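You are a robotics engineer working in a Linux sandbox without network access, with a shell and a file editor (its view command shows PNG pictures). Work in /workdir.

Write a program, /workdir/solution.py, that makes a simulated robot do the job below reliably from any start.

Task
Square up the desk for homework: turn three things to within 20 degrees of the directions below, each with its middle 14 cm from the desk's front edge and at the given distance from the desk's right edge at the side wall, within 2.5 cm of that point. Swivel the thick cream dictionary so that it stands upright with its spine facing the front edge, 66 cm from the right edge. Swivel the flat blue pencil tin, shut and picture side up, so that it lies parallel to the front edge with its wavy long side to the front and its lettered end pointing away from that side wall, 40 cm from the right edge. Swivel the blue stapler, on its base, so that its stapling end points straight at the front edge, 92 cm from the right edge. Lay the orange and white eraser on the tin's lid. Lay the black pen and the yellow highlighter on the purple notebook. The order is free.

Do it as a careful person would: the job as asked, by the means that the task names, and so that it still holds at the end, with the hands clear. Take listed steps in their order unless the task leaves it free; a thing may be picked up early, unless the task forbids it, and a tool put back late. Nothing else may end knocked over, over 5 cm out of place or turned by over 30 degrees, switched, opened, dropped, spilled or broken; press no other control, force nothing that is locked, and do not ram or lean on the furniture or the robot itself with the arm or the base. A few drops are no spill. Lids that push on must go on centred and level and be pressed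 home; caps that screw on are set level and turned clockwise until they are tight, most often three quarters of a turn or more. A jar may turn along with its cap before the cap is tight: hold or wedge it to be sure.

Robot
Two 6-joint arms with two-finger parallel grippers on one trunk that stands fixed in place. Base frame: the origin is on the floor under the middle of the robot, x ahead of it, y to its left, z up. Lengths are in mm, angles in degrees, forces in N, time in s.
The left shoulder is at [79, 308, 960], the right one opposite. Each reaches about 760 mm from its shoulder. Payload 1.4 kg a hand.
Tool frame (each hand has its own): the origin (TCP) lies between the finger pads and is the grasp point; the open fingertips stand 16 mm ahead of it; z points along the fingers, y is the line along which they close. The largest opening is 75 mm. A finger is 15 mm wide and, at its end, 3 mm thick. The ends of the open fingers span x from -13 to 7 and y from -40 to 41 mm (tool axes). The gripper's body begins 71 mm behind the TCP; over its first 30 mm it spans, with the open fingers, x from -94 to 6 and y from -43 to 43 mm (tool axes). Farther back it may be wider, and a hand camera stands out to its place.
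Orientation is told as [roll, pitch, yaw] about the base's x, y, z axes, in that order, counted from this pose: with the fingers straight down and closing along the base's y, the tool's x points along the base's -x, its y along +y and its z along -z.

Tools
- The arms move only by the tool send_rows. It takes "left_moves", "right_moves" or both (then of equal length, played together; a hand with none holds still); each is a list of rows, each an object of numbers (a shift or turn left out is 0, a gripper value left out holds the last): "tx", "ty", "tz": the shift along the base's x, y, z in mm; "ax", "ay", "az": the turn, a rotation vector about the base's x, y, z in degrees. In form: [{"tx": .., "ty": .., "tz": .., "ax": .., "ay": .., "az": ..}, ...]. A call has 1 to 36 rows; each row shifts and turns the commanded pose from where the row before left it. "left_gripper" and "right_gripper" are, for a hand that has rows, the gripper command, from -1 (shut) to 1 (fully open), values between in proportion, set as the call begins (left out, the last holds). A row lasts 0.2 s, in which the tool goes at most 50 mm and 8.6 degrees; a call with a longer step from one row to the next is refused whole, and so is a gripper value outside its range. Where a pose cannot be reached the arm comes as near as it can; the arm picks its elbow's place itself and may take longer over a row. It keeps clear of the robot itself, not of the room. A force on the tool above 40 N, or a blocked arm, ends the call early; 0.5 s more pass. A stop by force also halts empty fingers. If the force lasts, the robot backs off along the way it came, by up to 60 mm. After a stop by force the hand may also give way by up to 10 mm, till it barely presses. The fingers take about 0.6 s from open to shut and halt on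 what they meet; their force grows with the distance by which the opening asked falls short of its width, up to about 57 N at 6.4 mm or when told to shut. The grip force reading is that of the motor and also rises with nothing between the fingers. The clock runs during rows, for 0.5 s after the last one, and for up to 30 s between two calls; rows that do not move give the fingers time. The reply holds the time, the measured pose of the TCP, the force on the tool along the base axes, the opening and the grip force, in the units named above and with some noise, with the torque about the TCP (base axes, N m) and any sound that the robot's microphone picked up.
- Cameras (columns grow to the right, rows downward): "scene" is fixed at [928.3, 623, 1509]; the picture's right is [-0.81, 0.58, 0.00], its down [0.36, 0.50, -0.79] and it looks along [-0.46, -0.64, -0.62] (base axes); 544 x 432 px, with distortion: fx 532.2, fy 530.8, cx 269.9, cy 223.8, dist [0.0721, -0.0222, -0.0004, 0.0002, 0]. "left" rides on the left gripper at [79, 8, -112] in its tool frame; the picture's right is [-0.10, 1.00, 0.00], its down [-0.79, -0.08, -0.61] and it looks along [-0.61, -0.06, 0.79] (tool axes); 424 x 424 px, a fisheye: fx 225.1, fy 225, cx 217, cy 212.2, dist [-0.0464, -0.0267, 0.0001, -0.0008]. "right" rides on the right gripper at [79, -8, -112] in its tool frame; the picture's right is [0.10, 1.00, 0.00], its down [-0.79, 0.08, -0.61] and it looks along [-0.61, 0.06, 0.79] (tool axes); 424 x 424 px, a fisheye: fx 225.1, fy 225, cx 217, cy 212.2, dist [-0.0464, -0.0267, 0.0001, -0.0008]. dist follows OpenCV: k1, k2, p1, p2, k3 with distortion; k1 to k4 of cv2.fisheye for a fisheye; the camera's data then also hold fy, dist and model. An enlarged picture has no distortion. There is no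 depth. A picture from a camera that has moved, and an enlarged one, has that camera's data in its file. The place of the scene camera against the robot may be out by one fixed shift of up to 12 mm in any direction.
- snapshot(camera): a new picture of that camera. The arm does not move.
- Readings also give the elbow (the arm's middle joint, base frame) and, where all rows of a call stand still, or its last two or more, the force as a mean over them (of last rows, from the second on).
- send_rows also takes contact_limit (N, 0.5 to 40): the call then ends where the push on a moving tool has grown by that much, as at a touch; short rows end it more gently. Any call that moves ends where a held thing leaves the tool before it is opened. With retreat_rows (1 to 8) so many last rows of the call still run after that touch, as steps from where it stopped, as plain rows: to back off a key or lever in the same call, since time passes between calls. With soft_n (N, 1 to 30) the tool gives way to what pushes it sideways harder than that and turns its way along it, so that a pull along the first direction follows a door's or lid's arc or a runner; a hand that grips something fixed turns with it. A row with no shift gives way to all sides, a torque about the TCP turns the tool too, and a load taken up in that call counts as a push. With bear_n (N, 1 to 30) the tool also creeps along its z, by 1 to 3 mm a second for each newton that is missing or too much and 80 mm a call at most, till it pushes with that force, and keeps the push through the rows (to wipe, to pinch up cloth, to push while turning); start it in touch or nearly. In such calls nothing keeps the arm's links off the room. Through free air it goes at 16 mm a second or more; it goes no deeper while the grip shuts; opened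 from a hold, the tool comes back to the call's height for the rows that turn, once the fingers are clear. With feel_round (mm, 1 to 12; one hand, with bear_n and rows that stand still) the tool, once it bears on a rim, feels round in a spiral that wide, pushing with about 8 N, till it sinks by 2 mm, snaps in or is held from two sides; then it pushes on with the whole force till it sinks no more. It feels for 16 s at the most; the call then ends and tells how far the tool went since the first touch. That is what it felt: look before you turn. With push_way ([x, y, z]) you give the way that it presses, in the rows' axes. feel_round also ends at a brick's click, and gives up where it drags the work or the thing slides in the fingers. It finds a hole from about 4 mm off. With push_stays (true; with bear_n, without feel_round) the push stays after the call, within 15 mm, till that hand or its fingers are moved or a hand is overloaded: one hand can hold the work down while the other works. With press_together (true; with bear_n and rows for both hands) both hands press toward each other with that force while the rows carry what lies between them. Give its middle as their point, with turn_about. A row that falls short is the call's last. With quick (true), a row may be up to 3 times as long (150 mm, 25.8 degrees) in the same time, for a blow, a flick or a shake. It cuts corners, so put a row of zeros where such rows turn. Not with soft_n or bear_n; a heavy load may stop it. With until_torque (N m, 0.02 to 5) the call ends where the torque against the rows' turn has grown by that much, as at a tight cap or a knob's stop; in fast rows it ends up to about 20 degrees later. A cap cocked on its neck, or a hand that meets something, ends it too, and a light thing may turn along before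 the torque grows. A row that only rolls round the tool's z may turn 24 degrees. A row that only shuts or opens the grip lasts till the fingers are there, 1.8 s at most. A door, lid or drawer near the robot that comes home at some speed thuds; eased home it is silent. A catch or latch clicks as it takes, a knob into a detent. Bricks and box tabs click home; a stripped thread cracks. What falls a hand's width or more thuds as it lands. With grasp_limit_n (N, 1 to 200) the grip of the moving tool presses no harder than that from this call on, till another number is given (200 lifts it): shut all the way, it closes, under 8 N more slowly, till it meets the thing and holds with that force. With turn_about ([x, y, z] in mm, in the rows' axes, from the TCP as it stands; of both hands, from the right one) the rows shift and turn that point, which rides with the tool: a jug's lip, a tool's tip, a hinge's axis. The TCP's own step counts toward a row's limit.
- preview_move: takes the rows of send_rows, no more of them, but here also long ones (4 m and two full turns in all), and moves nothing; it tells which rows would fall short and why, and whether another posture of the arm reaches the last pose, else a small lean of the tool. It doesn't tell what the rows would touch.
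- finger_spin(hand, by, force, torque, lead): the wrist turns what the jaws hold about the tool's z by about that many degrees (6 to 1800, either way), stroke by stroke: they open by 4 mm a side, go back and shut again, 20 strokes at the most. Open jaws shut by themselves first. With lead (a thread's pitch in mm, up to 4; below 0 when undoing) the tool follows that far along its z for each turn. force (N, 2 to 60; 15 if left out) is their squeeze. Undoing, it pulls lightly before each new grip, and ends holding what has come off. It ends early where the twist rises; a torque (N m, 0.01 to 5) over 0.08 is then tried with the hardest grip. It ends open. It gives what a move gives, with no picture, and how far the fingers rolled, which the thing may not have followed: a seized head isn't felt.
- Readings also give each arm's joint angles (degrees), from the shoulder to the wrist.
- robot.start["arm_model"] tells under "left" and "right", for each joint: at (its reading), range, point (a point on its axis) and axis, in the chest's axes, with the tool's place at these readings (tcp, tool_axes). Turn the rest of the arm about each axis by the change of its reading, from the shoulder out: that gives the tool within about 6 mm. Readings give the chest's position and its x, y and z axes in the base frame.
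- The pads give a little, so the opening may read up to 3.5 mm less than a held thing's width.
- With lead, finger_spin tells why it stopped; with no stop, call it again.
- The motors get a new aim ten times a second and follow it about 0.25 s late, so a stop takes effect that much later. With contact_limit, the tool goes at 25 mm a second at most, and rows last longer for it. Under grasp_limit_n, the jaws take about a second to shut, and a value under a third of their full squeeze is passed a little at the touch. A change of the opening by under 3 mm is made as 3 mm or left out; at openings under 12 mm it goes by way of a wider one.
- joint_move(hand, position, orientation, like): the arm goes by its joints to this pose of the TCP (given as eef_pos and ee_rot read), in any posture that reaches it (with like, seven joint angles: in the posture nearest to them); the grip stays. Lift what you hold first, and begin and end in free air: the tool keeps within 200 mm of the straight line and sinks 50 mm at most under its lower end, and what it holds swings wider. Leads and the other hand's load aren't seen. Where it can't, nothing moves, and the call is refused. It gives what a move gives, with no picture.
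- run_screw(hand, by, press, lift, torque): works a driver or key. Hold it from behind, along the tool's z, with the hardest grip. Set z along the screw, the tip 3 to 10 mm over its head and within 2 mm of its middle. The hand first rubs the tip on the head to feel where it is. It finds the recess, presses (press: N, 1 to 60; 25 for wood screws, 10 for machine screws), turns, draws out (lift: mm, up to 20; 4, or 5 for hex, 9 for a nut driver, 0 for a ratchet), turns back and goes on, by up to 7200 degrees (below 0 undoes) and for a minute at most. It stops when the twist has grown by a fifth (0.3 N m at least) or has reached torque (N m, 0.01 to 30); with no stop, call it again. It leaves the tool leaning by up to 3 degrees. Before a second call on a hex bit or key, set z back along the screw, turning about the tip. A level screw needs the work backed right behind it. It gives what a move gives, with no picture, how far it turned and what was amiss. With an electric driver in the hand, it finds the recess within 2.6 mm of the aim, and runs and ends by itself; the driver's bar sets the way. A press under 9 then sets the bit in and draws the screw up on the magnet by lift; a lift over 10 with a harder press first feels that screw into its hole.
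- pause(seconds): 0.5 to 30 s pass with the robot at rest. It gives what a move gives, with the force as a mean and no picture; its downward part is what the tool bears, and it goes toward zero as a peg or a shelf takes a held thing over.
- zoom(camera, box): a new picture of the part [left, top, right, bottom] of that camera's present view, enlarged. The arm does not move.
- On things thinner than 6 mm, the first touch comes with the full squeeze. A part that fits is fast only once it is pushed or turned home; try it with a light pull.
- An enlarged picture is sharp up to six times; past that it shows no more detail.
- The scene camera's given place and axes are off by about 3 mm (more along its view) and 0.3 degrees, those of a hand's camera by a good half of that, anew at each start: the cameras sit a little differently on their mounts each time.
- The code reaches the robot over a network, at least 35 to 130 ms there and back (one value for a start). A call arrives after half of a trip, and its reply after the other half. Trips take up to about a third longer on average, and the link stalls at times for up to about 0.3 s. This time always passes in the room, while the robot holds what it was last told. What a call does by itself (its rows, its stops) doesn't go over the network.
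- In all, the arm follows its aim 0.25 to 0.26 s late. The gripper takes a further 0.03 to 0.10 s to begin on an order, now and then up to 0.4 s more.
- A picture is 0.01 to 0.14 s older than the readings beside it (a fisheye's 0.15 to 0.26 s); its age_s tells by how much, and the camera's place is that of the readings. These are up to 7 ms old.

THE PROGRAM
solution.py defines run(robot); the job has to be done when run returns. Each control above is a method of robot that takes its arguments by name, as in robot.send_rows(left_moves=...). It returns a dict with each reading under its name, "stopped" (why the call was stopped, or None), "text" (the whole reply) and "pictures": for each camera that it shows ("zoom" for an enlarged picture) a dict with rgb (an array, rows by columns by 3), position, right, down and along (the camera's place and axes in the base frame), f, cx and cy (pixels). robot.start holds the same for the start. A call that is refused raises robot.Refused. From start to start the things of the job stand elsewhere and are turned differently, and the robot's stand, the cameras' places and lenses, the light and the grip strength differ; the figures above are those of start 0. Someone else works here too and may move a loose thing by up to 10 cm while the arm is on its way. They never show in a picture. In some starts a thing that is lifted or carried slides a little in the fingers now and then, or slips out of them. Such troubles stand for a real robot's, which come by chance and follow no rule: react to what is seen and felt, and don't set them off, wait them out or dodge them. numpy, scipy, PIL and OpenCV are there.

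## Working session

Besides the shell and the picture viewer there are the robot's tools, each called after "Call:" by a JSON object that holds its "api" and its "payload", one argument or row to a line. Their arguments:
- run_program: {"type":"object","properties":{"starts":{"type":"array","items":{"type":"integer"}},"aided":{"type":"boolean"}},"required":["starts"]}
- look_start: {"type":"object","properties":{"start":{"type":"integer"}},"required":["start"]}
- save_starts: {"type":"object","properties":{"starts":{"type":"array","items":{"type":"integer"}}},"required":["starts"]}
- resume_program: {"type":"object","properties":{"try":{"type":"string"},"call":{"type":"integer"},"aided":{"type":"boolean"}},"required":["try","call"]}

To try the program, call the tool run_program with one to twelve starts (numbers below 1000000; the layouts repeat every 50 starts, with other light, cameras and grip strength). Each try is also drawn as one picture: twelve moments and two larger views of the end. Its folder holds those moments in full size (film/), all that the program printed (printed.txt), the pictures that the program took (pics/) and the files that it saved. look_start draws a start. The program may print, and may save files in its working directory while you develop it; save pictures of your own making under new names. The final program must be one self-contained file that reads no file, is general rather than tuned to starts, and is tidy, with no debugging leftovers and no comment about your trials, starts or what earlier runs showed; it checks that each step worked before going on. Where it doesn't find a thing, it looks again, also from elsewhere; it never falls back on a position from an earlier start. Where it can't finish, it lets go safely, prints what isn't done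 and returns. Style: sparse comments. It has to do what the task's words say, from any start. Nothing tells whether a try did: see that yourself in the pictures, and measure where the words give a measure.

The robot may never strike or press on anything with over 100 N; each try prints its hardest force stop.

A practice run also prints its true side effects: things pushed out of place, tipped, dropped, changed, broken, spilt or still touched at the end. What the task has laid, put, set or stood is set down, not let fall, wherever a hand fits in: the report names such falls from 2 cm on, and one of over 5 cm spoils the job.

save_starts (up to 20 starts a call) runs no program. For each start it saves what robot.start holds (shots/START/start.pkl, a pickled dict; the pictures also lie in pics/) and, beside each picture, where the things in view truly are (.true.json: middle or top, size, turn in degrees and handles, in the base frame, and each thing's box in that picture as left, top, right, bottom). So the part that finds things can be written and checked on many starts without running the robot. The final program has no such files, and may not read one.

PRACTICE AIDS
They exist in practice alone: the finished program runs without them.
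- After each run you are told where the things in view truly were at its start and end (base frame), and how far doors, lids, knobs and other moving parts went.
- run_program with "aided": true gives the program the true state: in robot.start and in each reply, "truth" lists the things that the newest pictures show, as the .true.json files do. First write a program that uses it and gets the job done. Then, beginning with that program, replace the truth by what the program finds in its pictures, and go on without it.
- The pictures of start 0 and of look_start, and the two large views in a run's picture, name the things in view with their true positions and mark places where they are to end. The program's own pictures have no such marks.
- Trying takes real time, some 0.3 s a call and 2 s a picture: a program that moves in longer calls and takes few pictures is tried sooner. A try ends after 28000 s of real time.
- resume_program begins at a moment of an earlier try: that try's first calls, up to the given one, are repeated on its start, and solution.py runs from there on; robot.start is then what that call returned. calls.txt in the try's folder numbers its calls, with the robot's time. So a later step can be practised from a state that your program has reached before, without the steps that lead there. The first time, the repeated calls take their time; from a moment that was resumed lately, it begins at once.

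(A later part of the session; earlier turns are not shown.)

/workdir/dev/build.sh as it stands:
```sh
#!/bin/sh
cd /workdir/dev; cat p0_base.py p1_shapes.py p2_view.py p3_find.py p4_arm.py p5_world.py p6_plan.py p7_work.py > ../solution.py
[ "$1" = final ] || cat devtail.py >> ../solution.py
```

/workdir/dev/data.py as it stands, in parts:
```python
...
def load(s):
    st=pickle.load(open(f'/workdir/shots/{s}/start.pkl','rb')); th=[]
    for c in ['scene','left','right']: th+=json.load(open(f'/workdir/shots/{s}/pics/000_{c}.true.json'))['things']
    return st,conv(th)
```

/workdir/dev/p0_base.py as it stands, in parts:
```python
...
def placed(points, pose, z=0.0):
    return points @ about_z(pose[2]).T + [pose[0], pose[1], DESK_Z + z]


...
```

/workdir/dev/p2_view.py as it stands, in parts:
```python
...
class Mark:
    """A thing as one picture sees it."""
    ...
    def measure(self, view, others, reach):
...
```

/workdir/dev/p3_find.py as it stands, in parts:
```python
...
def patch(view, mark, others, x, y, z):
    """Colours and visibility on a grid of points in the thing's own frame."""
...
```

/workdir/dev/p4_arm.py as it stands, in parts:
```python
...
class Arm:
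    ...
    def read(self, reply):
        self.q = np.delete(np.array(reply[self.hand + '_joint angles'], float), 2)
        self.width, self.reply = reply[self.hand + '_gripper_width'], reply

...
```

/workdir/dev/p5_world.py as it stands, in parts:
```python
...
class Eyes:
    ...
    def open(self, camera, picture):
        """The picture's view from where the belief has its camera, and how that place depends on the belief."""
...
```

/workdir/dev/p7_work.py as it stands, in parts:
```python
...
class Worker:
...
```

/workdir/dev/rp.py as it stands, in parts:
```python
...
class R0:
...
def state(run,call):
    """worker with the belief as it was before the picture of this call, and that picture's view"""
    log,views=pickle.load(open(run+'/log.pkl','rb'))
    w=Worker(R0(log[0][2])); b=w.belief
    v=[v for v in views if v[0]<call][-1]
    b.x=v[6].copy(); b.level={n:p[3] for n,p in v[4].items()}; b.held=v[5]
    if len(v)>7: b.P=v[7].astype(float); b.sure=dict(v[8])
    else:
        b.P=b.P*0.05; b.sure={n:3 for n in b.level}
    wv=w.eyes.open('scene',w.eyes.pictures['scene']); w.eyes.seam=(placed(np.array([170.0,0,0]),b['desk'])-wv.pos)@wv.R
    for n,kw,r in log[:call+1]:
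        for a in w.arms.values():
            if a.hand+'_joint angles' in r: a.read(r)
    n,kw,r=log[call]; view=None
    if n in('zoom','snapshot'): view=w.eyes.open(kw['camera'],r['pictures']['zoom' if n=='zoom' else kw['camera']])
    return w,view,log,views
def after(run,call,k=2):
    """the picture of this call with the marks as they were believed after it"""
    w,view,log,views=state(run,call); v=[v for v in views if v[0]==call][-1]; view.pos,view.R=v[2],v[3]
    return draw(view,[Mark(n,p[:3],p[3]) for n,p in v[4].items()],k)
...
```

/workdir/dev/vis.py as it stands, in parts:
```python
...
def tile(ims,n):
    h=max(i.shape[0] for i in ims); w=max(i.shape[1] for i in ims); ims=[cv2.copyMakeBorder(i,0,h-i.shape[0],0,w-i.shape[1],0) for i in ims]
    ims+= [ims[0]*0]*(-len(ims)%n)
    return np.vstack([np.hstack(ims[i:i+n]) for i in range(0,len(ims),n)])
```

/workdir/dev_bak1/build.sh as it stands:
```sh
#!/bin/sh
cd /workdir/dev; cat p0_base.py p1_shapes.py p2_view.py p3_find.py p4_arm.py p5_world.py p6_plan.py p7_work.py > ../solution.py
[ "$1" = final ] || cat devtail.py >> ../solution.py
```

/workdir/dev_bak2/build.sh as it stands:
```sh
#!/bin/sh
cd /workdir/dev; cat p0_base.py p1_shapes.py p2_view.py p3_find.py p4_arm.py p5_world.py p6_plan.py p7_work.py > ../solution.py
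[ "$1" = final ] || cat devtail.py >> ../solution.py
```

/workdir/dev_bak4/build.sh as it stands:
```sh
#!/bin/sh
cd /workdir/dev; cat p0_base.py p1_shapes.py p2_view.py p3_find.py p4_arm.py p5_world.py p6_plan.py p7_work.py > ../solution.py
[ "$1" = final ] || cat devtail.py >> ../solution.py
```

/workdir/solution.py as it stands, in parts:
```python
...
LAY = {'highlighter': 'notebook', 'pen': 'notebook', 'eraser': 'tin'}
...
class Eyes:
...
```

Call:
{"api": "run_program", "payload": {
  "starts": [30,37,80,87],
  "aided": true
}}

```text
start 30: the program ran to its end; ended at 225 s after 124 calls; force stops 0; side effects: none; picture: runs/027_start30/film.png
truly, at the start (base frame, mm): book middle [471.0, 137.0, 887.0], turned -45.0 degrees; desk front strip top [505.0, 90.0, 780.0], turned -90.0 degrees; stapler middle [565.0, 313.0, 796.0], turned -50.0 degrees; highlighter middle [405.0, -269.0, 788.0], turned -100.0 degrees; notebook middle [601.0, -446.0, 786.0], turned 89.0 degrees; blue pencil tin middle [529.0, -182.0, 791.0], turned -40.0 degrees; eraser middle [485.0, -45.0, 786.0], turned -14.0 degrees; pen middle [420.0, -425.0, 785.0], turned 128.0 degrees; highlighter cap middle [396.0, -317.0, 788.0], turned -101.0 degrees; pencil tin lid middle [530.0, -180.0, 804.0], turned to -0.0 degrees (shut 0.0, open 130.0); stapler arm middle [566.0, 312.0, 821.0], turned to -0.0 degrees (shut 0.0, open 9.0)
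truly, at the end (base frame, mm): book middle [507.0, 62.0, 887.0], turned -89.0 degrees; desk front strip top [505.0, 90.0, 780.0], turned -90.0 degrees; stapler middle [512.0, 320.0, 796.0], turned -2.0 degrees; highlighter middle [606.0, -415.0, 801.0], turned -177.0 degrees; notebook middle [601.0, -446.0, 786.0], turned 89.0 degrees; blue pencil tin middle [513.0, -198.0, 791.0], turned -89.0 degrees; eraser middle [513.0, -190.0, 811.0], turned 90.0 degrees; pen middle [587.0, -467.0, 798.0], turned 179.0 degrees; stapler arm middle [513.0, 320.0, 821.0], turned to -0.0 degrees (shut 0.0, open 9.0); pencil tin lid middle [514.0, -197.0, 804.0], turned to -0.0 degrees (shut 0.0, open 130.0); highlighter cap middle [557.0, -414.0, 801.0], turned 180.0 degrees
truly, parts that move: pencil tin lid turns from 0 (shut) to 130 (open) degrees: -0 at the start, -0 to -0 on the way, -0 at the end; stapler arm turns from 0 (shut) to 9 (open) degrees: -0 at the start, -0 to -0 on the way, -0 at the end; top drawer unit drawer slides from 0 (shut) to 445 (open) mm: 0 at the start, 0 to 0 on the way, 0 at the end; backpack zip pull turns from 0 (shut) to 175 (open) degrees: 25 at the start, 25 to 25 on the way, 25 at the end; dark brown magazine cover turns from 0 (shut) to 180 (open) degrees: -0 at the start, -0 to -0 on the way, -0 at the end; navy magazine cover turns from 0 (shut) to 180 (open) degrees: -0 at the start, -0 to -0 on the way, -0 at the end; white basketball magazine cover turns from 0 (shut) to 180 (open) degrees: -0 at the start, -0 to -0 on the way, -0 at the end; middle drawer unit drawer slides from 0 (shut) to 445 (open) mm: 0 at the start, 0 to 0 on the way, 0 at the end
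Done.
calls 125 pics 43 cpu 31

start 37: the program ran to its end; ended at 235 s after 122 calls; force stops 0; side effects: none; picture: runs/027_start37/film.png
truly, at the start (base frame, mm): book middle [563.0, 55.0, 887.0], turned -45.0 degrees; desk front strip top [505.0, 90.0, 780.0], turned -90.0 degrees; stapler middle [548.0, 328.0, 796.0], turned -50.0 degrees; highlighter middle [405.0, -269.0, 788.0], turned -100.0 degrees; notebook middle [590.0, -440.0, 786.0], turned -90.0 degrees; blue pencil tin middle [548.0, -209.0, 791.0], turned -40.0 degrees; eraser middle [384.0, -35.0, 786.0], turned -73.0 degrees; pen middle [439.0, -485.0, 785.0], turned -114.0 degrees; highlighter cap middle [396.0, -317.0, 788.0], turned -101.0 degrees; stapler arm middle [549.0, 327.0, 821.0], turned to -0.0 degrees (shut 0.0, open 9.0); pencil tin lid middle [549.0, -207.0, 804.0], turned to -0.0 degrees (shut 0.0, open 130.0)
truly, at the end (base frame, mm): book middle [510.0, 50.0, 887.0], turned -91.0 degrees; desk front strip top [505.0, 90.0, 780.0], turned -90.0 degrees; stapler middle [514.0, 313.0, 796.0], turned 0.0 degrees; highlighter middle [598.0, -416.0, 801.0], turned -175.0 degrees; notebook middle [592.0, -445.0, 786.0], turned -90.0 degrees; blue pencil tin middle [508.0, -209.0, 791.0], turned -91.0 degrees; eraser middle [506.0, -219.0, 811.0], turned -92.0 degrees; pen middle [589.0, -474.0, 797.0], turned 179.0 degrees; pencil tin lid middle [510.0, -208.0, 804.0], turned to -0.0 degrees (shut 0.0, open 130.0); stapler arm middle [516.0, 313.0, 821.0], turned to -0.0 degrees (shut 0.0, open 9.0); highlighter cap middle [549.0, -416.0, 801.0], turned -180.0 degrees
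truly, parts that move: stapler arm turns from 0 (shut) to 9 (open) degrees: -0 at the start, -0 to -0 on the way, -0 at the end; pencil tin lid turns from 0 (shut) to 130 (open) degrees: -0 at the start, -0 to -0 on the way, -0 at the end; top drawer unit drawer slides from 0 (shut) to 445 (open) mm: 0 at the start, 0 to 0 on the way, 0 at the end; dark brown magazine cover turns from 0 (shut) to 180 (open) degrees: -0 at the start, -0 to -0 on the way, -0 at the end; navy magazine cover turns from 0 (shut) to 180 (open) degrees: -0 at the start, -0 to -0 on the way, -0 at the end; white basketball magazine cover turns from 0 (shut) to 180 (open) degrees: -0 at the start, -0 to -0 on the way, -0 at the end; thick reading book cover turns from 0 (shut) to 180 (open) degrees: -0 at the start, -0 to -0 on the way, -0 at the end; backpack zip pull turns from 0 (shut) to 175 (open) degrees: 25 at the start, 25 to 25 on the way, 25 at the end
Done.
calls 123 pics 40 cpu 29

start 80: the program ran to its end; ended at 218 s after 123 calls; force stops 0; side effects: none; picture: runs/027_start80/film.png
truly, at the start (base frame, mm): book middle [471.0, 137.0, 887.0], turned -45.0 degrees; desk front strip top [505.0, 90.0, 780.0], turned -90.0 degrees; stapler middle [565.0, 313.0, 796.0], turned -50.0 degrees; highlighter middle [405.0, -269.0, 788.0], turned -100.0 degrees; notebook middle [601.0, -446.0, 786.0], turned 89.0 degrees; blue pencil tin middle [529.0, -182.0, 791.0], turned -40.0 degrees; eraser middle [485.0, -45.0, 786.0], turned -14.0 degrees; pen middle [420.0, -425.0, 785.0], turned 128.0 degrees; highlighter cap middle [396.0, -317.0, 788.0], turned -101.0 degrees; pencil tin lid middle [530.0, -180.0, 804.0], turned to -0.0 degrees (shut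 0.0, open 130.0); stapler arm middle [566.0, 312.0, 821.0], turned to -0.0 degrees (shut 0.0, open 9.0)
truly, at the end (base frame, mm): book middle [508.0, 61.0, 887.0], turned -89.0 degrees; desk front strip top [505.0, 90.0, 780.0], turned -90.0 degrees; stapler middle [515.0, 321.0, 796.0], turned -1.0 degrees; highlighter middle [608.0, -462.0, 801.0], turned 179.0 degrees; notebook middle [601.0, -446.0, 786.0], turned 89.0 degrees; blue pencil tin middle [508.0, -193.0, 791.0], turned -89.0 degrees; eraser middle [507.0, -186.0, 811.0], turned 91.0 degrees; pen middle [575.0, -415.0, 797.0], turned 164.0 degrees; stapler arm middle [516.0, 321.0, 821.0], turned to -0.0 degrees (shut 0.0, open 9.0); pencil tin lid middle [510.0, -193.0, 804.0], turned to -0.0 degrees (shut 0.0, open 130.0); highlighter cap middle [559.0, -461.0, 801.0], turned 179.0 degrees
truly, parts that move: pencil tin lid turns from 0 (shut) to 130 (open) degrees: -0 at the start, -0 to -0 on the way, -0 at the end; stapler arm turns from 0 (shut) to 9 (open) degrees: -0 at the start, -0 to -0 on the way, -0 at the end; top drawer unit drawer slides from 0 (shut) to 445 (open) mm: 0 at the start, 0 to 0 on the way, 0 at the end; dark brown magazine cover turns from 0 (shut) to 180 (open) degrees: -0 at the start, -0 to -0 on the way, -0 at the end; navy magazine cover turns from 0 (shut) to 180 (open) degrees: -0 at the start, -0 to -0 on the way, -0 at the end; thick reading book cover turns from 0 (shut) to 180 (open) degrees: -0 at the start, -0 to -0 on the way, -0 at the end; middle drawer unit drawer slides from 0 (shut) to 445 (open) mm: 0 at the start, 0 to 0 on the way, 0 at the end; backpack zip pull turns from 0 (shut) to 175 (open) degrees: 25 at the start, 25 to 25 on the way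, 25 at the end
Done.
calls 124 pics 37 cpu 28

start 87: the program ran to its end; ended at 205 s after 119 calls; force stops 0; side effects: none; picture: runs/027_start87/film.png
truly, at the start (base frame, mm): book middle [563.0, 55.0, 887.0], turned -45.0 degrees; desk front strip top [505.0, 90.0, 780.0], turned -90.0 degrees; stapler middle [548.0, 328.0, 796.0], turned -50.0 degrees; highlighter middle [405.0, -269.0, 788.0], turned -100.0 degrees; notebook middle [590.0, -440.0, 786.0], turned -90.0 degrees; blue pencil tin middle [548.0, -209.0, 791.0], turned -40.0 degrees; eraser middle [384.0, -35.0, 786.0], turned -73.0 degrees; pen middle [439.0, -485.0, 785.0], turned -114.0 degrees; highlighter cap middle [396.0, -317.0, 788.0], turned -101.0 degrees; stapler arm middle [549.0, 327.0, 821.0], turned to -0.0 degrees (shut 0.0, open 9.0); pencil tin lid middle [549.0, -207.0, 804.0], turned to -0.0 degrees (shut 0.0, open 130.0)
truly, at the end (base frame, mm): book middle [509.0, 48.0, 887.0], turned -90.0 degrees; desk front strip top [505.0, 90.0, 780.0], turned -90.0 degrees; stapler middle [510.0, 316.0, 796.0], turned 0.0 degrees; highlighter middle [595.0, -413.0, 801.0], turned -178.0 degrees; notebook middle [591.0, -443.0, 786.0], turned -90.0 degrees; blue pencil tin middle [511.0, -204.0, 791.0], turned -91.0 degrees; eraser middle [512.0, -214.0, 811.0], turned -91.0 degrees; pen middle [586.0, -476.0, 798.0], turned 0.0 degrees; pencil tin lid middle [513.0, -204.0, 804.0], turned to -0.0 degrees (shut 0.0, open 130.0); stapler arm middle [512.0, 316.0, 821.0], turned to -0.0 degrees (shut 0.0, open 9.0); highlighter cap middle [547.0, -413.0, 801.0], turned -179.0 degrees
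truly, parts that move: stapler arm turns from 0 (shut) to 9 (open) degrees: -0 at the start, -0 to -0 on the way, -0 at the end; pencil tin lid turns from 0 (shut) to 130 (open) degrees: -0 at the start, -0 to -0 on the way, -0 at the end; top drawer unit drawer slides from 0 (shut) to 445 (open) mm: 0 at the start, 0 to 0 on the way, 0 at the end; dark brown magazine cover turns from 0 (shut) to 180 (open) degrees: -0 at the start, -0 to -0 on the way, -0 at the end; navy magazine cover turns from 0 (shut) to 180 (open) degrees: -0 at the start, -0 to -0 on the way, -0 at the end; white basketball magazine cover turns from 0 (shut) to 180 (open) degrees: -0 at the start, -0 to -0 on the way, -0 at the end; thick reading book cover turns from 0 (shut) to 180 (open) degrees: -0 at the start, -0 to -0 on the way, -0 at the end; backpack zip pull turns from 0 (shut) to 175 (open) degrees: 25 at the start, 25 to 25 on the way, 25 at the end
Done.
calls 120 pics 36 cpu 26
```

```bash
cd /workdir && grep -n "look\|PLAN" runs/027_start30/trace.txt | sed -n '8,20p' | cut -c1-160; cat > dev/fault2.py <<'E'

# ---- hide the small things from the scene camera until a hand has found them (development only)
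_se=Eyes.search
def _s(e,view,name,tracked):
    if name in LAY and name not in e.belief.level and (not view.tool or _spy.log[-1][0]!='snapshot'): return False
    return _se(e,view,name,tracked)
Eyes.search=_s
E
sh dev/build.sh; cat dev/fault2.py >> solution.py
```

```text
10:8   look scene des:0.95/80 not:0.99/195 tin:0.99/66 hig:0.97/70 pen:0.71/68 LOST ['eraser'] 
11:9   look scene des:1.00/107 boo:0.90/116 not:0.99/71 tin:0.99/138 hig:0.98/64 pen:0.96/22 LOST ['eraser'] 
12:10   look scene des:0.95/90 boo:0.86/258 tin:0.99/20 sta:0.93/62 LOST ['eraser'] 
13:11   look scene des:0.94/44 boo:0.86/127 sta:0.92/93 LOST ['eraser'] 
15:13   look left des:0.82/46 LOST ['eraser'] dz 177.0
18:16   look right des:0.86/95 boo:0.98/11 not:0.95/88 tin:0.97/25 hig:0.98/52 pen:0.93/51 LOST ['eraser'] dz 170.4
20:18   look right des:0.87/80 boo:0.92/81 tin:0.97/73 hig:0.97/9 era:0.95/19  dz 235.4
21:18 PLAN highlighter right lean 20 tip [0. 0. 0.] skew 0.0  cost 0.8 [ 404.9 -280.    79.8    0. ] -> [ 599.5 -421.2   -0.8   13. ]
23:20   look right des:0.87/67 boo:0.88/16 not:0.99/12 tin:0.95/56 hig*:0.98/60 pen:0.81/11  [ 404.4 -280.3   80.     0. ] dz 90.2
25:22   look right des:0.99/45 not:1.00/16 tin:0.96/56 hig*:0.99/74 pen:0.79/10  [ 403.5 -280.4   79.9    0. ] dz 45.3
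28:25   look right des:0.99/39 not:0.99/8 tin:0.96/33 hig:0.99/78 pen:0.80/13  dz 16.4
36:30   look right not*:0.95/157 tin:0.99/29  [ 600.3 -448.1   -1.3    0. ] dz 43.9
42:35   look right not:0.97/131 tin:0.96/46 hig*:0.99/58 pen:0.81/12  [ 599.2 -418.8   -1.3   13. ] dz 98.8
```

Call:
{"api": "run_program", "payload": {
  "starts": [151,154,159,163,171,176],
  "aided": true
}}

```text
start 151: the program ran to its end; ended at 181 s after 102 calls; force stops 0; side effects: none; picture: runs/028_start151/film.png
truly, at the start (base frame, mm): book middle [484.0, 85.0, 887.0], turned -45.0 degrees; desk front strip top [455.0, 90.0, 780.0], turned -90.0 degrees; stapler middle [468.0, 382.0, 796.0], turned -50.0 degrees; highlighter middle [355.0, -269.0, 788.0], turned -100.0 degrees; notebook middle [534.0, -486.0, 786.0], turned 84.0 degrees; blue pencil tin middle [479.0, -182.0, 791.0], turned -40.0 degrees; eraser middle [343.0, -32.0, 786.0], turned -66.0 degrees; pen middle [350.0, -422.0, 785.0], turned -103.0 degrees; highlighter cap middle [346.0, -317.0, 788.0], turned -101.0 degrees; stapler arm middle [469.0, 381.0, 821.0], turned to -0.0 degrees (shut 0.0, open 9.0); pencil tin lid middle [480.0, -180.0, 804.0], turned to -0.0 degrees (shut 0.0, open 130.0)
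truly, at the end (base frame, mm): book middle [460.0, 56.0, 887.0], turned -90.0 degrees; desk front strip top [455.0, 90.0, 780.0], turned -90.0 degrees; stapler middle [461.0, 316.0, 796.0], turned -1.0 degrees; highlighter middle [542.0, -453.0, 801.0], turned -176.0 degrees; notebook middle [534.0, -487.0, 786.0], turned 84.0 degrees; blue pencil tin middle [462.0, -202.0, 791.0], turned -90.0 degrees; eraser middle [461.0, -210.0, 811.0], turned -89.0 degrees; pen middle [350.0, -422.0, 785.0], turned -103.0 degrees; pencil tin lid middle [464.0, -202.0, 804.0], turned to -0.0 degrees (shut 0.0, open 130.0); stapler arm middle [463.0, 316.0, 821.0], turned to -0.0 degrees (shut 0.0, open 9.0); highlighter cap middle [493.0, -448.0, 801.0], turned 175.0 degrees; lead's small plug middle [652.0, 555.0, 788.0], turned 0.0 degrees
truly, parts that move: stapler arm turns from 0 (shut) to 9 (open) degrees: -0 at the start, -0 to -0 on the way, -0 at the end; pencil tin lid turns from 0 (shut) to 130 (open) degrees: -0 at the start, -0 to -0 on the way, -0 at the end; backpack zip pull turns from 0 (shut) to 175 (open) degrees: 25 at the start, 25 to 25 on the way, 25 at the end; top drawer unit drawer slides from 0 (shut) to 445 (open) mm: 0 at the start, 0 to 0 on the way, 0 at the end; dark brown magazine cover turns from 0 (shut) to 180 (open) degrees: -0 at the start, -0 to -0 on the way, -0 at the end; navy magazine cover turns from 0 (shut) to 180 (open) degrees: -0 at the start, -0 to -0 on the way, -0 at the end; thick reading book cover turns from 0 (shut) to 180 (open) degrees: -0 at the start, -0 to -0 on the way, -0 at the end; white basketball magazine cover turns from 0 (shut) to 180 (open) degrees: -0 at the start, -0 to -0 on the way, -0 at the end
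Not done: pen
calls 103 pics 37 cpu 32

start 154: the program ran to its end; ended at 281 s after 142 calls; force stops 0; side effects: none; picture: runs/028_start154/film.png
truly, at the start (base frame, mm): book middle [658.0, 73.0, 887.0], turned -45.0 degrees; desk front strip top [555.0, 140.0, 780.0], turned -90.0 degrees; stapler middle [669.0, 442.0, 796.0], turned -50.0 degrees; highlighter middle [455.0, -219.0, 788.0], turned -100.0 degrees; notebook middle [621.0, -415.0, 786.0], turned 55.0 degrees; blue pencil tin middle [596.0, -114.0, 791.0], turned -40.0 degrees; eraser middle [450.0, 89.0, 786.0], turned -81.0 degrees; pen middle [470.0, -400.0, 785.0], turned -90.0 degrees; highlighter cap middle [446.0, -267.0, 788.0], turned -101.0 degrees; pencil tin lid middle [597.0, -112.0, 804.0], turned to -0.0 degrees (shut 0.0, open 130.0); stapler arm middle [670.0, 441.0, 821.0], turned to -0.0 degrees (shut 0.0, open 9.0)
truly, at the end (base frame, mm): book middle [558.0, 104.0, 887.0], turned -90.0 degrees; desk front strip top [555.0, 140.0, 780.0], turned -90.0 degrees; stapler middle [561.0, 372.0, 796.0], turned 0.0 degrees; highlighter middle [615.0, -436.0, 801.0], turned 155.0 degrees; notebook middle [621.0, -415.0, 786.0], turned 55.0 degrees; blue pencil tin middle [561.0, -152.0, 791.0], turned -89.0 degrees; eraser middle [558.0, -144.0, 811.0], turned 106.0 degrees; pen middle [470.0, -400.0, 785.0], turned -90.0 degrees; pencil tin lid middle [563.0, -152.0, 804.0], turned to -0.0 degrees (shut 0.0, open 130.0); stapler arm middle [562.0, 372.0, 821.0], turned to -0.0 degrees (shut 0.0, open 9.0); highlighter cap middle [569.0, -419.0, 801.0], turned 159.0 degrees
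truly, parts that move: pencil tin lid turns from 0 (shut) to 130 (open) degrees: -0 at the start, -0 to 0.2 on the way, -0 at the end; stapler arm turns from 0 (shut) to 9 (open) degrees: -0 at the start, -0 to -0 on the way, -0 at the end; top drawer unit drawer slides from 0 (shut) to 445 (open) mm: 0 at the start, 0 to 0 on the way, 0 at the end; dark brown magazine cover turns from 0 (shut) to 180 (open) degrees: -0 at the start, -0 to -0 on the way, -0 at the end; backpack zip pull turns from 0 (shut) to 175 (open) degrees: 25 at the start, 25 to 25 on the way, 25 at the end; document case lid turns from 0 (shut) to 175 (open) degrees: -0 at the start, -0 to -0 on the way, -0 at the end; green exercise book cover turns from 0 (shut) to 180 (open) degrees: -0 at the start, -0 to -0 on the way, -0 at the end; navy magazine cover turns from 0 (shut) to 180 (open) degrees: -0 at the start, -0 to -0 on the way, -0 at the end
Interrupted: stopped in row 24 (left hand): the held thing left the tool; the commanded pose is now the measured one
Not done: pen
calls 143 pics 48 cpu 37

start 159: the program ran to its end; ended at 190 s after 103 calls; force stops 0; side effects: none; picture: runs/028_start159/film.png
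truly, at the start (base frame, mm): book middle [517.0, 70.0, 887.0], turned -45.0 degrees; desk front strip top [505.0, 140.0, 780.0], turned -90.0 degrees; stapler middle [443.0, 334.0, 796.0], turned -50.0 degrees; highlighter middle [405.0, -219.0, 788.0], turned -100.0 degrees; notebook middle [565.0, -431.0, 786.0], turned 180.0 degrees; blue pencil tin middle [549.0, -122.0, 791.0], turned -40.0 degrees; eraser middle [399.0, 49.0, 786.0], turned -108.0 degrees; pen middle [437.0, -396.0, 785.0], turned -90.0 degrees; highlighter cap middle [396.0, -267.0, 788.0], turned -101.0 degrees; stapler arm middle [444.0, 333.0, 821.0], turned to -0.0 degrees (shut 0.0, open 9.0); pencil tin lid middle [550.0, -120.0, 804.0], turned to -0.0 degrees (shut 0.0, open 130.0)
truly, at the end (base frame, mm): book middle [510.0, 103.0, 887.0], turned -90.0 degrees; desk front strip top [505.0, 140.0, 780.0], turned -90.0 degrees; stapler middle [510.0, 366.0, 796.0], turned -1.0 degrees; highlighter middle [534.0, -400.0, 801.0], turned -83.0 degrees; notebook middle [564.0, -431.0, 786.0], turned -180.0 degrees; blue pencil tin middle [506.0, -154.0, 791.0], turned -91.0 degrees; eraser middle [506.0, -161.0, 811.0], turned -91.0 degrees; pen middle [437.0, -396.0, 785.0], turned -90.0 degrees; pencil tin lid middle [508.0, -153.0, 804.0], turned to -0.0 degrees (shut 0.0, open 130.0); stapler arm middle [511.0, 366.0, 821.0], turned to -0.0 degrees (shut 0.0, open 9.0); highlighter cap middle [534.0, -449.0, 801.0], turned -89.0 degrees
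truly, parts that move: stapler arm turns from 0 (shut) to 9 (open) degrees: -0 at the start, -0 to -0 on the way, -0 at the end; pencil tin lid turns from 0 (shut) to 130 (open) degrees: -0 at the start, -0 to -0 on the way, -0 at the end; top drawer unit drawer slides from 0 (shut) to 445 (open) mm: 0 at the start, 0 to 0 on the way, 0 at the end; backpack zip pull turns from 0 (shut) to 175 (open) degrees: 25 at the start, 25 to 25 on the way, 25 at the end; dark brown magazine cover turns from 0 (shut) to 180 (open) degrees: -0 at the start, -0 to -0 on the way, -0 at the end; navy magazine cover turns from 0 (shut) to 180 (open) degrees: -0 at the start, -0 to -0 on the way, -0 at the end; thick reading book cover turns from 0 (shut) to 180 (open) degrees: -0 at the start, -0 to -0 on the way, -0 at the end; white basketball magazine cover turns from 0 (shut) to 180 (open) degrees: -0 at the start, -0 to -0 on the way, -0 at the end
Not done: pen
calls 104 pics 37 cpu 31

start 163: the program ran to its end; ended at 210 s after 103 calls; force stops 0; side effects: none; picture: runs/028_start163/film.png
truly, at the start (base frame, mm): book middle [457.0, 253.0, 887.0], turned -45.0 degrees; desk front strip top [505.0, 190.0, 780.0], turned -90.0 degrees; stapler middle [420.0, 450.0, 796.0], turned -50.0 degrees; highlighter middle [405.0, -169.0, 788.0], turned -100.0 degrees; notebook middle [567.0, -350.0, 786.0], turned -3.0 degrees; blue pencil tin middle [529.0, -82.0, 791.0], turned -40.0 degrees; eraser middle [400.0, 51.0, 786.0], turned 172.0 degrees; pen middle [411.0, -346.0, 785.0], turned 74.0 degrees; stapler arm middle [421.0, 449.0, 821.0], turned to -0.0 degrees (shut 0.0, open 9.0); highlighter cap middle [396.0, -217.0, 788.0], turned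 -101.0 degrees; pencil tin lid middle [530.0, -80.0, 804.0], turned to -0.0 degrees (shut 0.0, open 130.0)
truly, at the end (base frame, mm): book middle [509.0, 164.0, 888.0], turned -90.0 degrees; desk front strip top [505.0, 190.0, 780.0], turned -90.0 degrees; stapler middle [511.0, 418.0, 796.0], turned -1.0 degrees; highlighter middle [544.0, -341.0, 801.0], turned -88.0 degrees; notebook middle [567.0, -350.0, 786.0], turned -3.0 degrees; blue pencil tin middle [504.0, -105.0, 791.0], turned -90.0 degrees; eraser middle [499.0, -115.0, 811.0], turned -90.0 degrees; pen middle [411.0, -346.0, 785.0], turned 74.0 degrees; stapler arm middle [513.0, 418.0, 821.0], turned to -0.0 degrees (shut 0.0, open 9.0); pencil tin lid middle [505.0, -104.0, 804.0], turned to -0.0 degrees (shut 0.0, open 130.0); highlighter cap middle [542.0, -390.0, 801.0], turned -92.0 degrees
truly, parts that move: stapler arm turns from 0 (shut) to 9 (open) degrees: -0 at the start, -0 to -0 on the way, -0 at the end; pencil tin lid turns from 0 (shut) to 130 (open) degrees: -0 at the start, -0 to -0 on the way, -0 at the end; backpack zip pull turns from 0 (shut) to 175 (open) degrees: 25 at the start, 25 to 25 on the way, 25 at the end; top drawer unit drawer slides from 0 (shut) to 445 (open) mm: 0 at the start, 0 to 0 on the way, 0 at the end; dark brown magazine cover turns from 0 (shut) to 180 (open) degrees: -0 at the start, -0 to -0 on the way, -0 at the end; navy magazine cover turns from 0 (shut) to 180 (open) degrees: -0 at the start, -0 to -0 on the way, -0 at the end; thick reading book cover turns from 0 (shut) to 180 (open) degrees: -0 at the start, -0 to -0 on the way, -0 at the end; document case lid turns from 0 (shut) to 175 (open) degrees: -0 at the start, -0 to -0 on the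 way, -0 at the end
Not done: pen
calls 104 pics 38 cpu 34

start 171: the program ran to its end; ended at 237 s after 125 calls; force stops 0; side effects: none; picture: runs/028_start171/film.png
truly, at the start (base frame, mm): book middle [578.0, 243.0, 887.0], turned -45.0 degrees; desk front strip top [555.0, 140.0, 780.0], turned -90.0 degrees; stapler middle [479.0, 457.0, 796.0], turned -50.0 degrees; highlighter middle [455.0, -219.0, 788.0], turned -100.0 degrees; notebook middle [648.0, -408.0, 786.0], turned 172.0 degrees; blue pencil tin middle [597.0, -160.0, 791.0], turned -40.0 degrees; eraser middle [498.0, 4.0, 786.0], turned -165.0 degrees; pen middle [476.0, -478.0, 785.0], turned 77.0 degrees; stapler arm middle [480.0, 456.0, 821.0], turned to -0.0 degrees (shut 0.0, open 9.0); highlighter cap middle [446.0, -267.0, 788.0], turned -101.0 degrees; pencil tin lid middle [598.0, -158.0, 804.0], turned to -0.0 degrees (shut 0.0, open 130.0)
truly, at the end (base frame, mm): book middle [559.0, 108.0, 887.0], turned -90.0 degrees; desk front strip top [555.0, 140.0, 780.0], turned -90.0 degrees; stapler middle [556.0, 366.0, 796.0], turned 0.0 degrees; highlighter middle [655.0, -380.0, 801.0], turned 176.0 degrees; notebook middle [648.0, -408.0, 786.0], turned 172.0 degrees; blue pencil tin middle [557.0, -157.0, 791.0], turned -89.0 degrees; eraser middle [558.0, -142.0, 811.0], turned 90.0 degrees; pen middle [476.0, -478.0, 785.0], turned 77.0 degrees; pencil tin lid middle [559.0, -156.0, 804.0], turned to -0.0 degrees (shut 0.0, open 130.0); stapler arm middle [557.0, 366.0, 821.0], turned to -0.0 degrees (shut 0.0, open 9.0); highlighter cap middle [606.0, -373.0, 801.0], turned 173.0 degrees
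truly, parts that move: stapler arm turns from 0 (shut) to 9 (open) degrees: -0 at the start, -0 to -0 on the way, -0 at the end; pencil tin lid turns from 0 (shut) to 130 (open) degrees: -0 at the start, -0 to 0.2 on the way, -0 at the end; backpack zip pull turns from 0 (shut) to 175 (open) degrees: 25 at the start, 25 to 25 on the way, 25 at the end; top drawer unit drawer slides from 0 (shut) to 445 (open) mm: 0 at the start, 0 to 0 on the way, 0 at the end; dark brown magazine cover turns from 0 (shut) to 180 (open) degrees: -0 at the start, -0 to -0 on the way, -0 at the end; navy magazine cover turns from 0 (shut) to 180 (open) degrees: -0 at the start, -0 to -0 on the way, -0 at the end; thick reading book cover turns from 0 (shut) to 180 (open) degrees: -0 at the start, -0 to -0 on the way, -0 at the end; white basketball magazine cover turns from 0 (shut) to 180 (open) degrees: -0 at the start, -0 to -0 on the way, -0 at the end
Not done: pen
calls 126 pics 42 cpu 31

start 176: the program ran to its end; ended at 233 s after 117 calls; force stops 0; side effects: none; picture: runs/028_start176/film.png
truly, at the start (base frame, mm): book middle [565.0, 183.0, 887.0], turned -45.0 degrees; desk front strip top [505.0, 190.0, 780.0], turned -90.0 degrees; stapler middle [519.0, 506.0, 796.0], turned -50.0 degrees; highlighter middle [405.0, -169.0, 788.0], turned -100.0 degrees; notebook middle [595.0, -366.0, 786.0], turned 91.0 degrees; blue pencil tin middle [529.0, -82.0, 791.0], turned -40.0 degrees; eraser middle [395.0, 150.0, 786.0], turned 141.0 degrees; pen middle [405.0, -411.0, 785.0], turned 96.0 degrees; highlighter cap middle [396.0, -216.0, 788.0], turned -101.0 degrees; stapler arm middle [520.0, 505.0, 821.0], turned to -0.0 degrees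 (shut 0.0, open 9.0); pencil tin lid middle [530.0, -80.0, 804.0], turned to -0.0 degrees (shut 0.0, open 130.0)
truly, at the end (base frame, mm): book middle [502.0, 154.0, 887.0], turned -91.0 degrees; desk front strip top [505.0, 190.0, 780.0], turned -90.0 degrees; stapler middle [508.0, 413.0, 796.0], turned -1.0 degrees; highlighter middle [602.0, -336.0, 801.0], turned -173.0 degrees; notebook middle [595.0, -366.0, 786.0], turned 91.0 degrees; blue pencil tin middle [510.0, -104.0, 791.0], turned -90.0 degrees; eraser middle [510.0, -92.0, 811.0], turned 105.0 degrees; pen middle [405.0, -411.0, 785.0], turned 96.0 degrees; stapler arm middle [510.0, 413.0, 821.0], turned to -0.0 degrees (shut 0.0, open 9.0); highlighter cap middle [553.0, -336.0, 801.0], turned -178.0 degrees; pencil tin lid middle [512.0, -103.0, 804.0], turned to -0.0 degrees (shut 0.0, open 130.0)
truly, parts that move: stapler arm turns from 0 (shut) to 9 (open) degrees: -0 at the start, -0 to -0 on the way, -0 at the end; pencil tin lid turns from 0 (shut) to 130 (open) degrees: -0 at the start, -0 to -0 on the way, -0 at the end; backpack zip pull turns from 0 (shut) to 175 (open) degrees: 25 at the start, 25 to 25 on the way, 25 at the end; dark brown magazine cover turns from 0 (shut) to 180 (open) degrees: -0 at the start, -0 to -0 on the way, -0 at the end; thick reading book cover turns from 0 (shut) to 180 (open) degrees: -0 at the start, -0 to -0 on the way, -0 at the end; white basketball magazine cover turns from 0 (shut) to 180 (open) degrees: -0 at the start, -0 to -0 on the way, -0 at the end; navy magazine cover turns from 0 (shut) to 180 (open) degrees: -0 at the start, -0 to -0 on the way, -0 at the end; top drawer unit drawer slides from 0 (shut) to 445 (open) mm: 0 at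 the start, 0 to 0 on the way, 0 at the end
Not done: pen
calls 118 pics 41 cpu 34
```

```bash
cd /workdir/dev && cat > t34.py <<'E'
from rp import *
for run in sys.argv[2:]:
    log,views=pickle.load(open(run+'/log.pkl','rb')); last=None; print(run)
    for v in views:
        p=v[4].get(sys.argv[1])
        if (p is None)!=(last is None) or (p is not None and np.abs(p-last).max()>10): print('  ',v[0],v[1],p)
        last=p
E
python t34.py pen ../runs/028_*; grep -n "look\|PLAN" ../runs/028_start151/trace.txt | sed -n '8,20p' | cut -c1-160
```

```text
../runs/028_start151
   12 left [653.8 511.3  88.3   0. ]
../runs/028_start154
   12 left [766.  559.3  87.4   0. ]
../runs/028_start159
   11 left [701.1 550.2  86.8   0. ]
../runs/028_start163
   12 left [711.3 614.4  92.6   0. ]
../runs/028_start171
   18 left [764.  565.4  88.4   0. ]
../runs/028_start176
   12 left [696.8 611.4  84.5   0. ]
9:7   look scene des:0.98/86 boo:0.89/41 not:0.99/174 tin:0.97/100 LOST ['highlighter', 'eraser', 'pen'] 
10:8   look scene des:0.97/118 boo:0.79/237 not:0.99/78 tin:0.98/86 LOST ['highlighter', 'eraser', 'pen'] 
11:9   look scene des:0.99/120 boo:0.88/227 tin:0.95/29 sta:0.96/62 LOST ['highlighter', 'eraser', 'pen'] 
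12:10   look scene des:0.99/120 boo:0.84/133 sta:0.92/89 LOST ['highlighter', 'eraser', 'pen'] 
14:12   look left des:0.99/77 boo:0.85/24 sta:0.97/26 pen:0.73/35 LOST ['highlighter', 'eraser'] dz 153.2
17:15   look right des:0.94/62 boo:0.95/154 not:0.96/36 tin:0.96/102 hig:1.00/30 era:0.93/22  dz 156.9
18:15 PLAN highlighter right lean 15 tip [0. 0. 0.] skew 0.0  cost 0.8 [ 355.4 -272.9   79.7    0. ] -> [ 537.5 -453.7   -6.    13. ]
20:17   look right des:0.93/64 tin:0.95/55 hig*:0.97/58 era:0.91/14  [ 355.7 -274.5   79.8    0. ] dz 88.8
22:19   look right des:0.99/46 tin:0.96/51 hig*:0.98/78  [ 354.7 -275.5   79.7    0. ] dz 44.9
24:21   look right des:0.99/41 tin:0.99/34 hig:0.99/83  dz 15.8
32:26   look right not*:0.93/160 tin:0.96/15  [ 535.4 -481.9  174.2    0. ] dz 43.7
38:31   look right not:0.99/137 tin:0.96/38 hig*:0.99/52  [ 536.7 -451.    -5.8   13. ] dz 100.2
39:31 PLAN tin right lean 15 tip [70.  2.  5.] skew 0.0  cost 1.3 [ 479.7 -180.1  319.9    0. ] -> [ 460.9 -202.7  270.     0. ]
```

```bash
cd /workdir/dev && cat > t35.py <<'E'
from rp import *
ims=[]
for a in sys.argv[1:]:
    r,c=a.split(':'); ims.append(cv2.resize(after('../runs/'+r,int(c),2),(636,636)))
cv2.imwrite('../v/m.png',tile(ims,2))
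E
python t35.py 028_start151:12 028_start154:12 028_start171:18 028_start176:12
```

```text
(no output)
```

View /workdir/v/m.png

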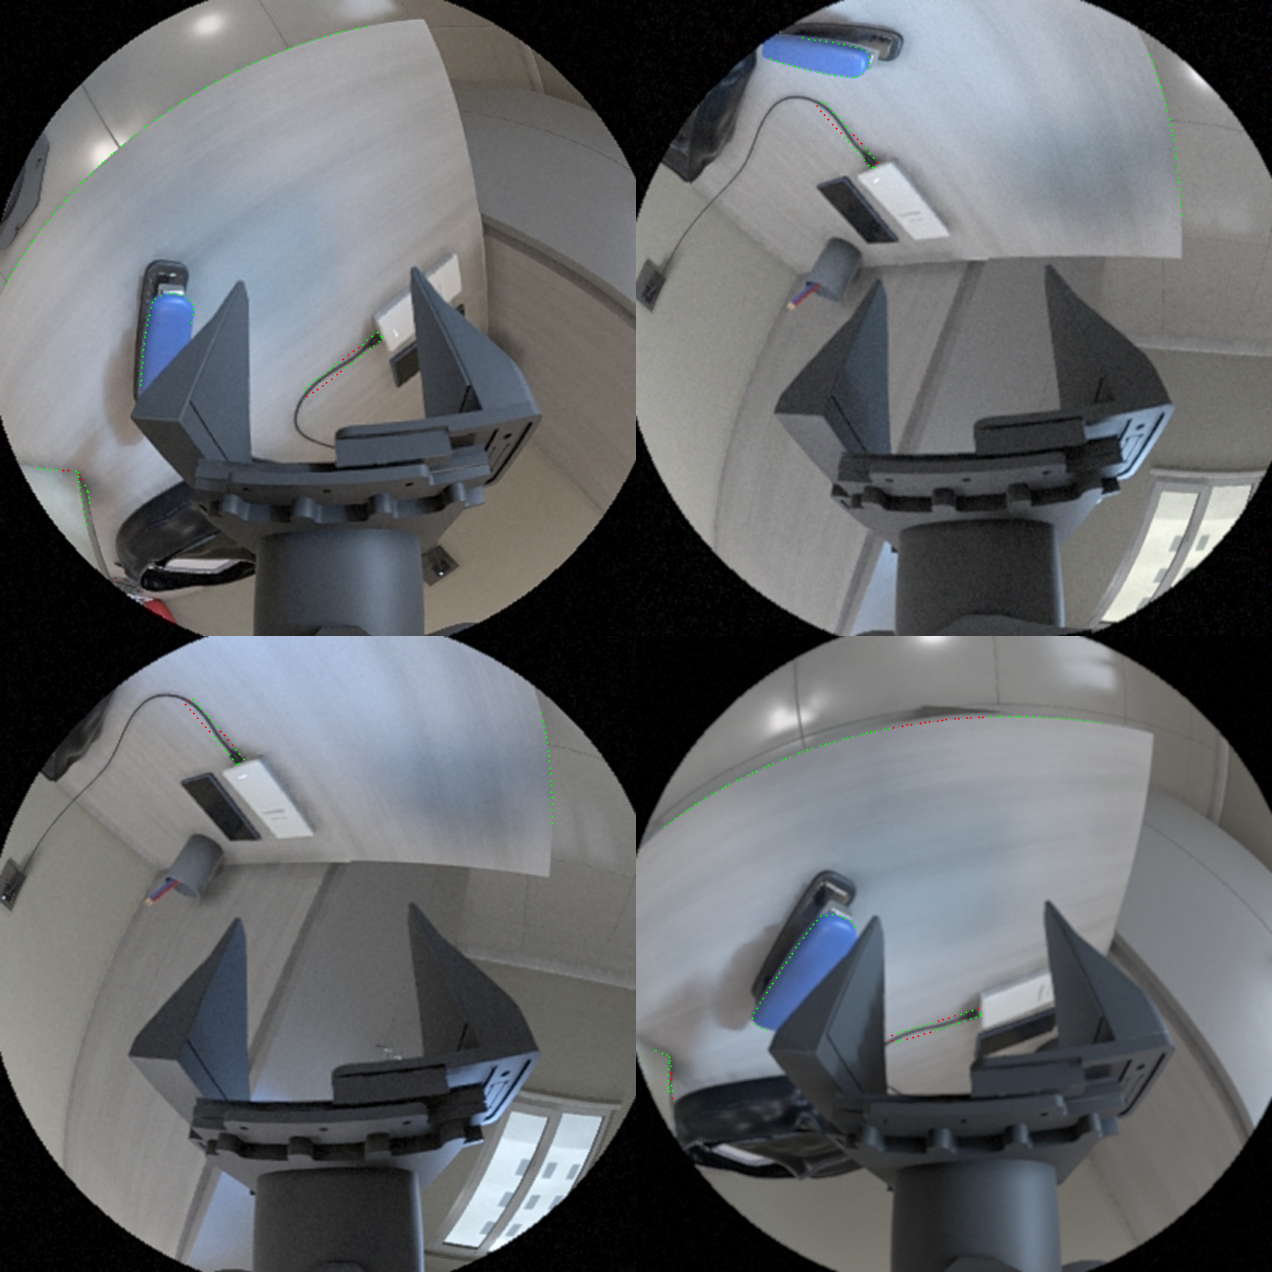

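```bash
cd /workdir/dev && cat > t36.py <<'E'
from rp import *
import glob
def girth(view,mark,others):
    rgb,ok=patch(view,mark,others,np.linspace(-50,50,15),np.arange(-14,15),[5])
    light=rgb.max(1).reshape(15,-1)+1; ok=ok.reshape(15,-1).all(1)
    if ok.sum()<3: return np.nan
    prof=np.median(light[ok],axis=0); ground=np.linspace(prof[:2].mean(),prof[-2:].mean(),len(prof))
    return (1-prof/ground).clip(0).sum()
out={}
runs=sorted(glob.glob('../runs/028*'))+sorted(glob.glob('../runs/027*'))+sorted(glob.glob('../runs/02[0-3]*'))[:24]
for run in runs:
    try: log,views=pickle.load(open(run+'/log.pkl','rb'))
    except Exception: continue
    w=Worker(R0(log[0][2])); res=[]
    for v in views:
        n,kw,r=log[v[0]]
        if n not in('zoom','snapshot') or 'pen' not in v[4] or v[5]=='pen' or kw['camera']!=v[1]: continue
        for a in w.arms.values():
            if a.hand+'_joint angles' in r: a.read(r)
        view=w.eyes.open(v[1],r['pictures']['zoom' if n=='zoom' else v[1]]); view.pos,view.R=v[2],v[3]
        M=[Mark(k,p[:3],p[3]) for k,p in v[4].items()]; m=[x for x in M if x.name=='pen'][0]; m.measure(view,M,4)
        if m.support>0.68 and m.count>=14 and m.seen>0.4:
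            out.setdefault(('false' if '028' in run else 'true',v[1]=='scene',m.z>0),[]).append(girth(view,m,M))
for k,v in out.items(): print(k,len(v),np.nanpercentile(v,[0,2,10,50,90,100]),np.isnan(v).sum())
E
OMP_NUM_THREADS=1 python t36.py
```

```text
('false', False, np.False_) 22 [3.  3.  3.3 5.1 5.8 7.5] 0
('true', True, np.False_) 14 [ 7.7  7.8  8.1  9.7 11.3 11.8] 0
('true', False, np.False_) 21 [4.6 4.6 5.3 7.3 9.  9.4] 0
('true', False, np.True_) 20 [ 5.7  5.7  6.1  7.9 11.  11.4] 1
('true', True, np.True_) 12 [ 5.8  6.   6.8 10.1 11.3 11.7] 1
```

```bash
cd /workdir/dev && python - <<'E'
s=open('t36.py').read()
a=s.index('def girth'); b=s.index('out={}')
s=s[:a]+'''def girth(view,mark,others):
    rgb,ok=patch(view,mark,others,np.linspace(-45,45,15),np.arange(-14,15),[5])
    light=rgb.max(1).reshape(15,-1)+1; ok=ok.reshape(15,-1).all(1)
    if ok.sum()<3: return [np.nan]*5
    L=light[ok]; g=np.minimum(L[:,:2].mean(1),L[:,-2:].mean(1))[:,None]; d=1-L/g
    sc=view.f[0]/np.linalg.norm(placed(np.zeros(3),mark.pose)-view.pos)
    return [np.median(d.clip(0).sum(1)),np.median(d.max(1))*10,np.median((d>0.5*d.max(1,keepdims=True)).sum(1)),np.percentile(d.clip(0).sum(1),25),mark.support*10]
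'''+s[b:]
s=s[:s.index('for k,v in out')]+'''for k,v in out.items(): print(k,len(v)); print(np.nanpercentile(v,[0,5,20,50,80,95,100],axis=0).T)
'''
s=s.replace("sorted(glob.glob('../runs/02[0-3]*'))[:24]","sorted(glob.glob('../runs/0[12]*'))[-110:-10]")
open('t36.py','w').write(s)
E
OMP_NUM_THREADS=1 python t36.py
```

```text
('false', False, np.False_) 22
[[ 2.3  2.4  3.2  4.1  4.5  4.8  6.2]
 [ 2.6  2.7  3.8  4.6  5.5  6.1  6.1]
 [ 7.   7.   8.   8.   9.   9.  11. ]
 [ 1.2  2.2  2.7  3.8  4.   4.4  5.1]
 [ 6.8  6.9  7.3  8.2  8.8  9.1  9.3]]
('true', True, np.False_) 181
[[ 6.6  7.3  8.1  9.1 10.2 10.6 13. ]
 [ 6.2  6.7  7.1  7.6  7.9  8.2  8.7]
 [ 9.   9.  10.8 12.  14.  15.  19. ]
 [ 5.1  6.5  7.4  8.8  9.9 10.5 12.4]
 [ 6.8  7.1  7.6  8.2  9.1  9.6  9.9]]
('true', False, np.False_) 358
[[ 1.2  4.7  6.1  7.2  8.2  9.9 11.9]
 [ 2.6  5.3  6.1  6.9  7.5  8.2  8.9]
 [ 6.   8.   9.  10.  11.  13.1 16. ]
 [ 0.1  2.1  4.2  6.6  7.7  8.6 11.6]
 [ 6.8  6.9  7.4  8.1  9.   9.5  9.8]]
('true', False, np.True_) 159
[[ 1.3  3.7  4.5  5.9  7.6 10.  11.2]
 [ 1.7  3.8  5.1  5.6  6.3  6.7  7.5]
 [ 5.   8.   8.  10.  14.  16.8 18. ]
 [ 0.8  1.9  3.3  4.6  6.7  9.3 11. ]
 [ 6.8  7.4  7.7  8.4  9.2  9.7 10. ]]
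('true', True, np.True_) 170
[[ 3.9  5.   7.1  8.  10.  10.6 12.1]
 [ 5.3  5.8  6.6  7.   7.5  7.8  8.1]
 [ 6.5  8.  10.  12.  15.  17.  18. ]
 [ 0.8  3.5  6.2  7.4  9.3 10.3 11.5]
 [ 6.9  7.2  7.7  8.5  9.2  9.6  9.9]]
```

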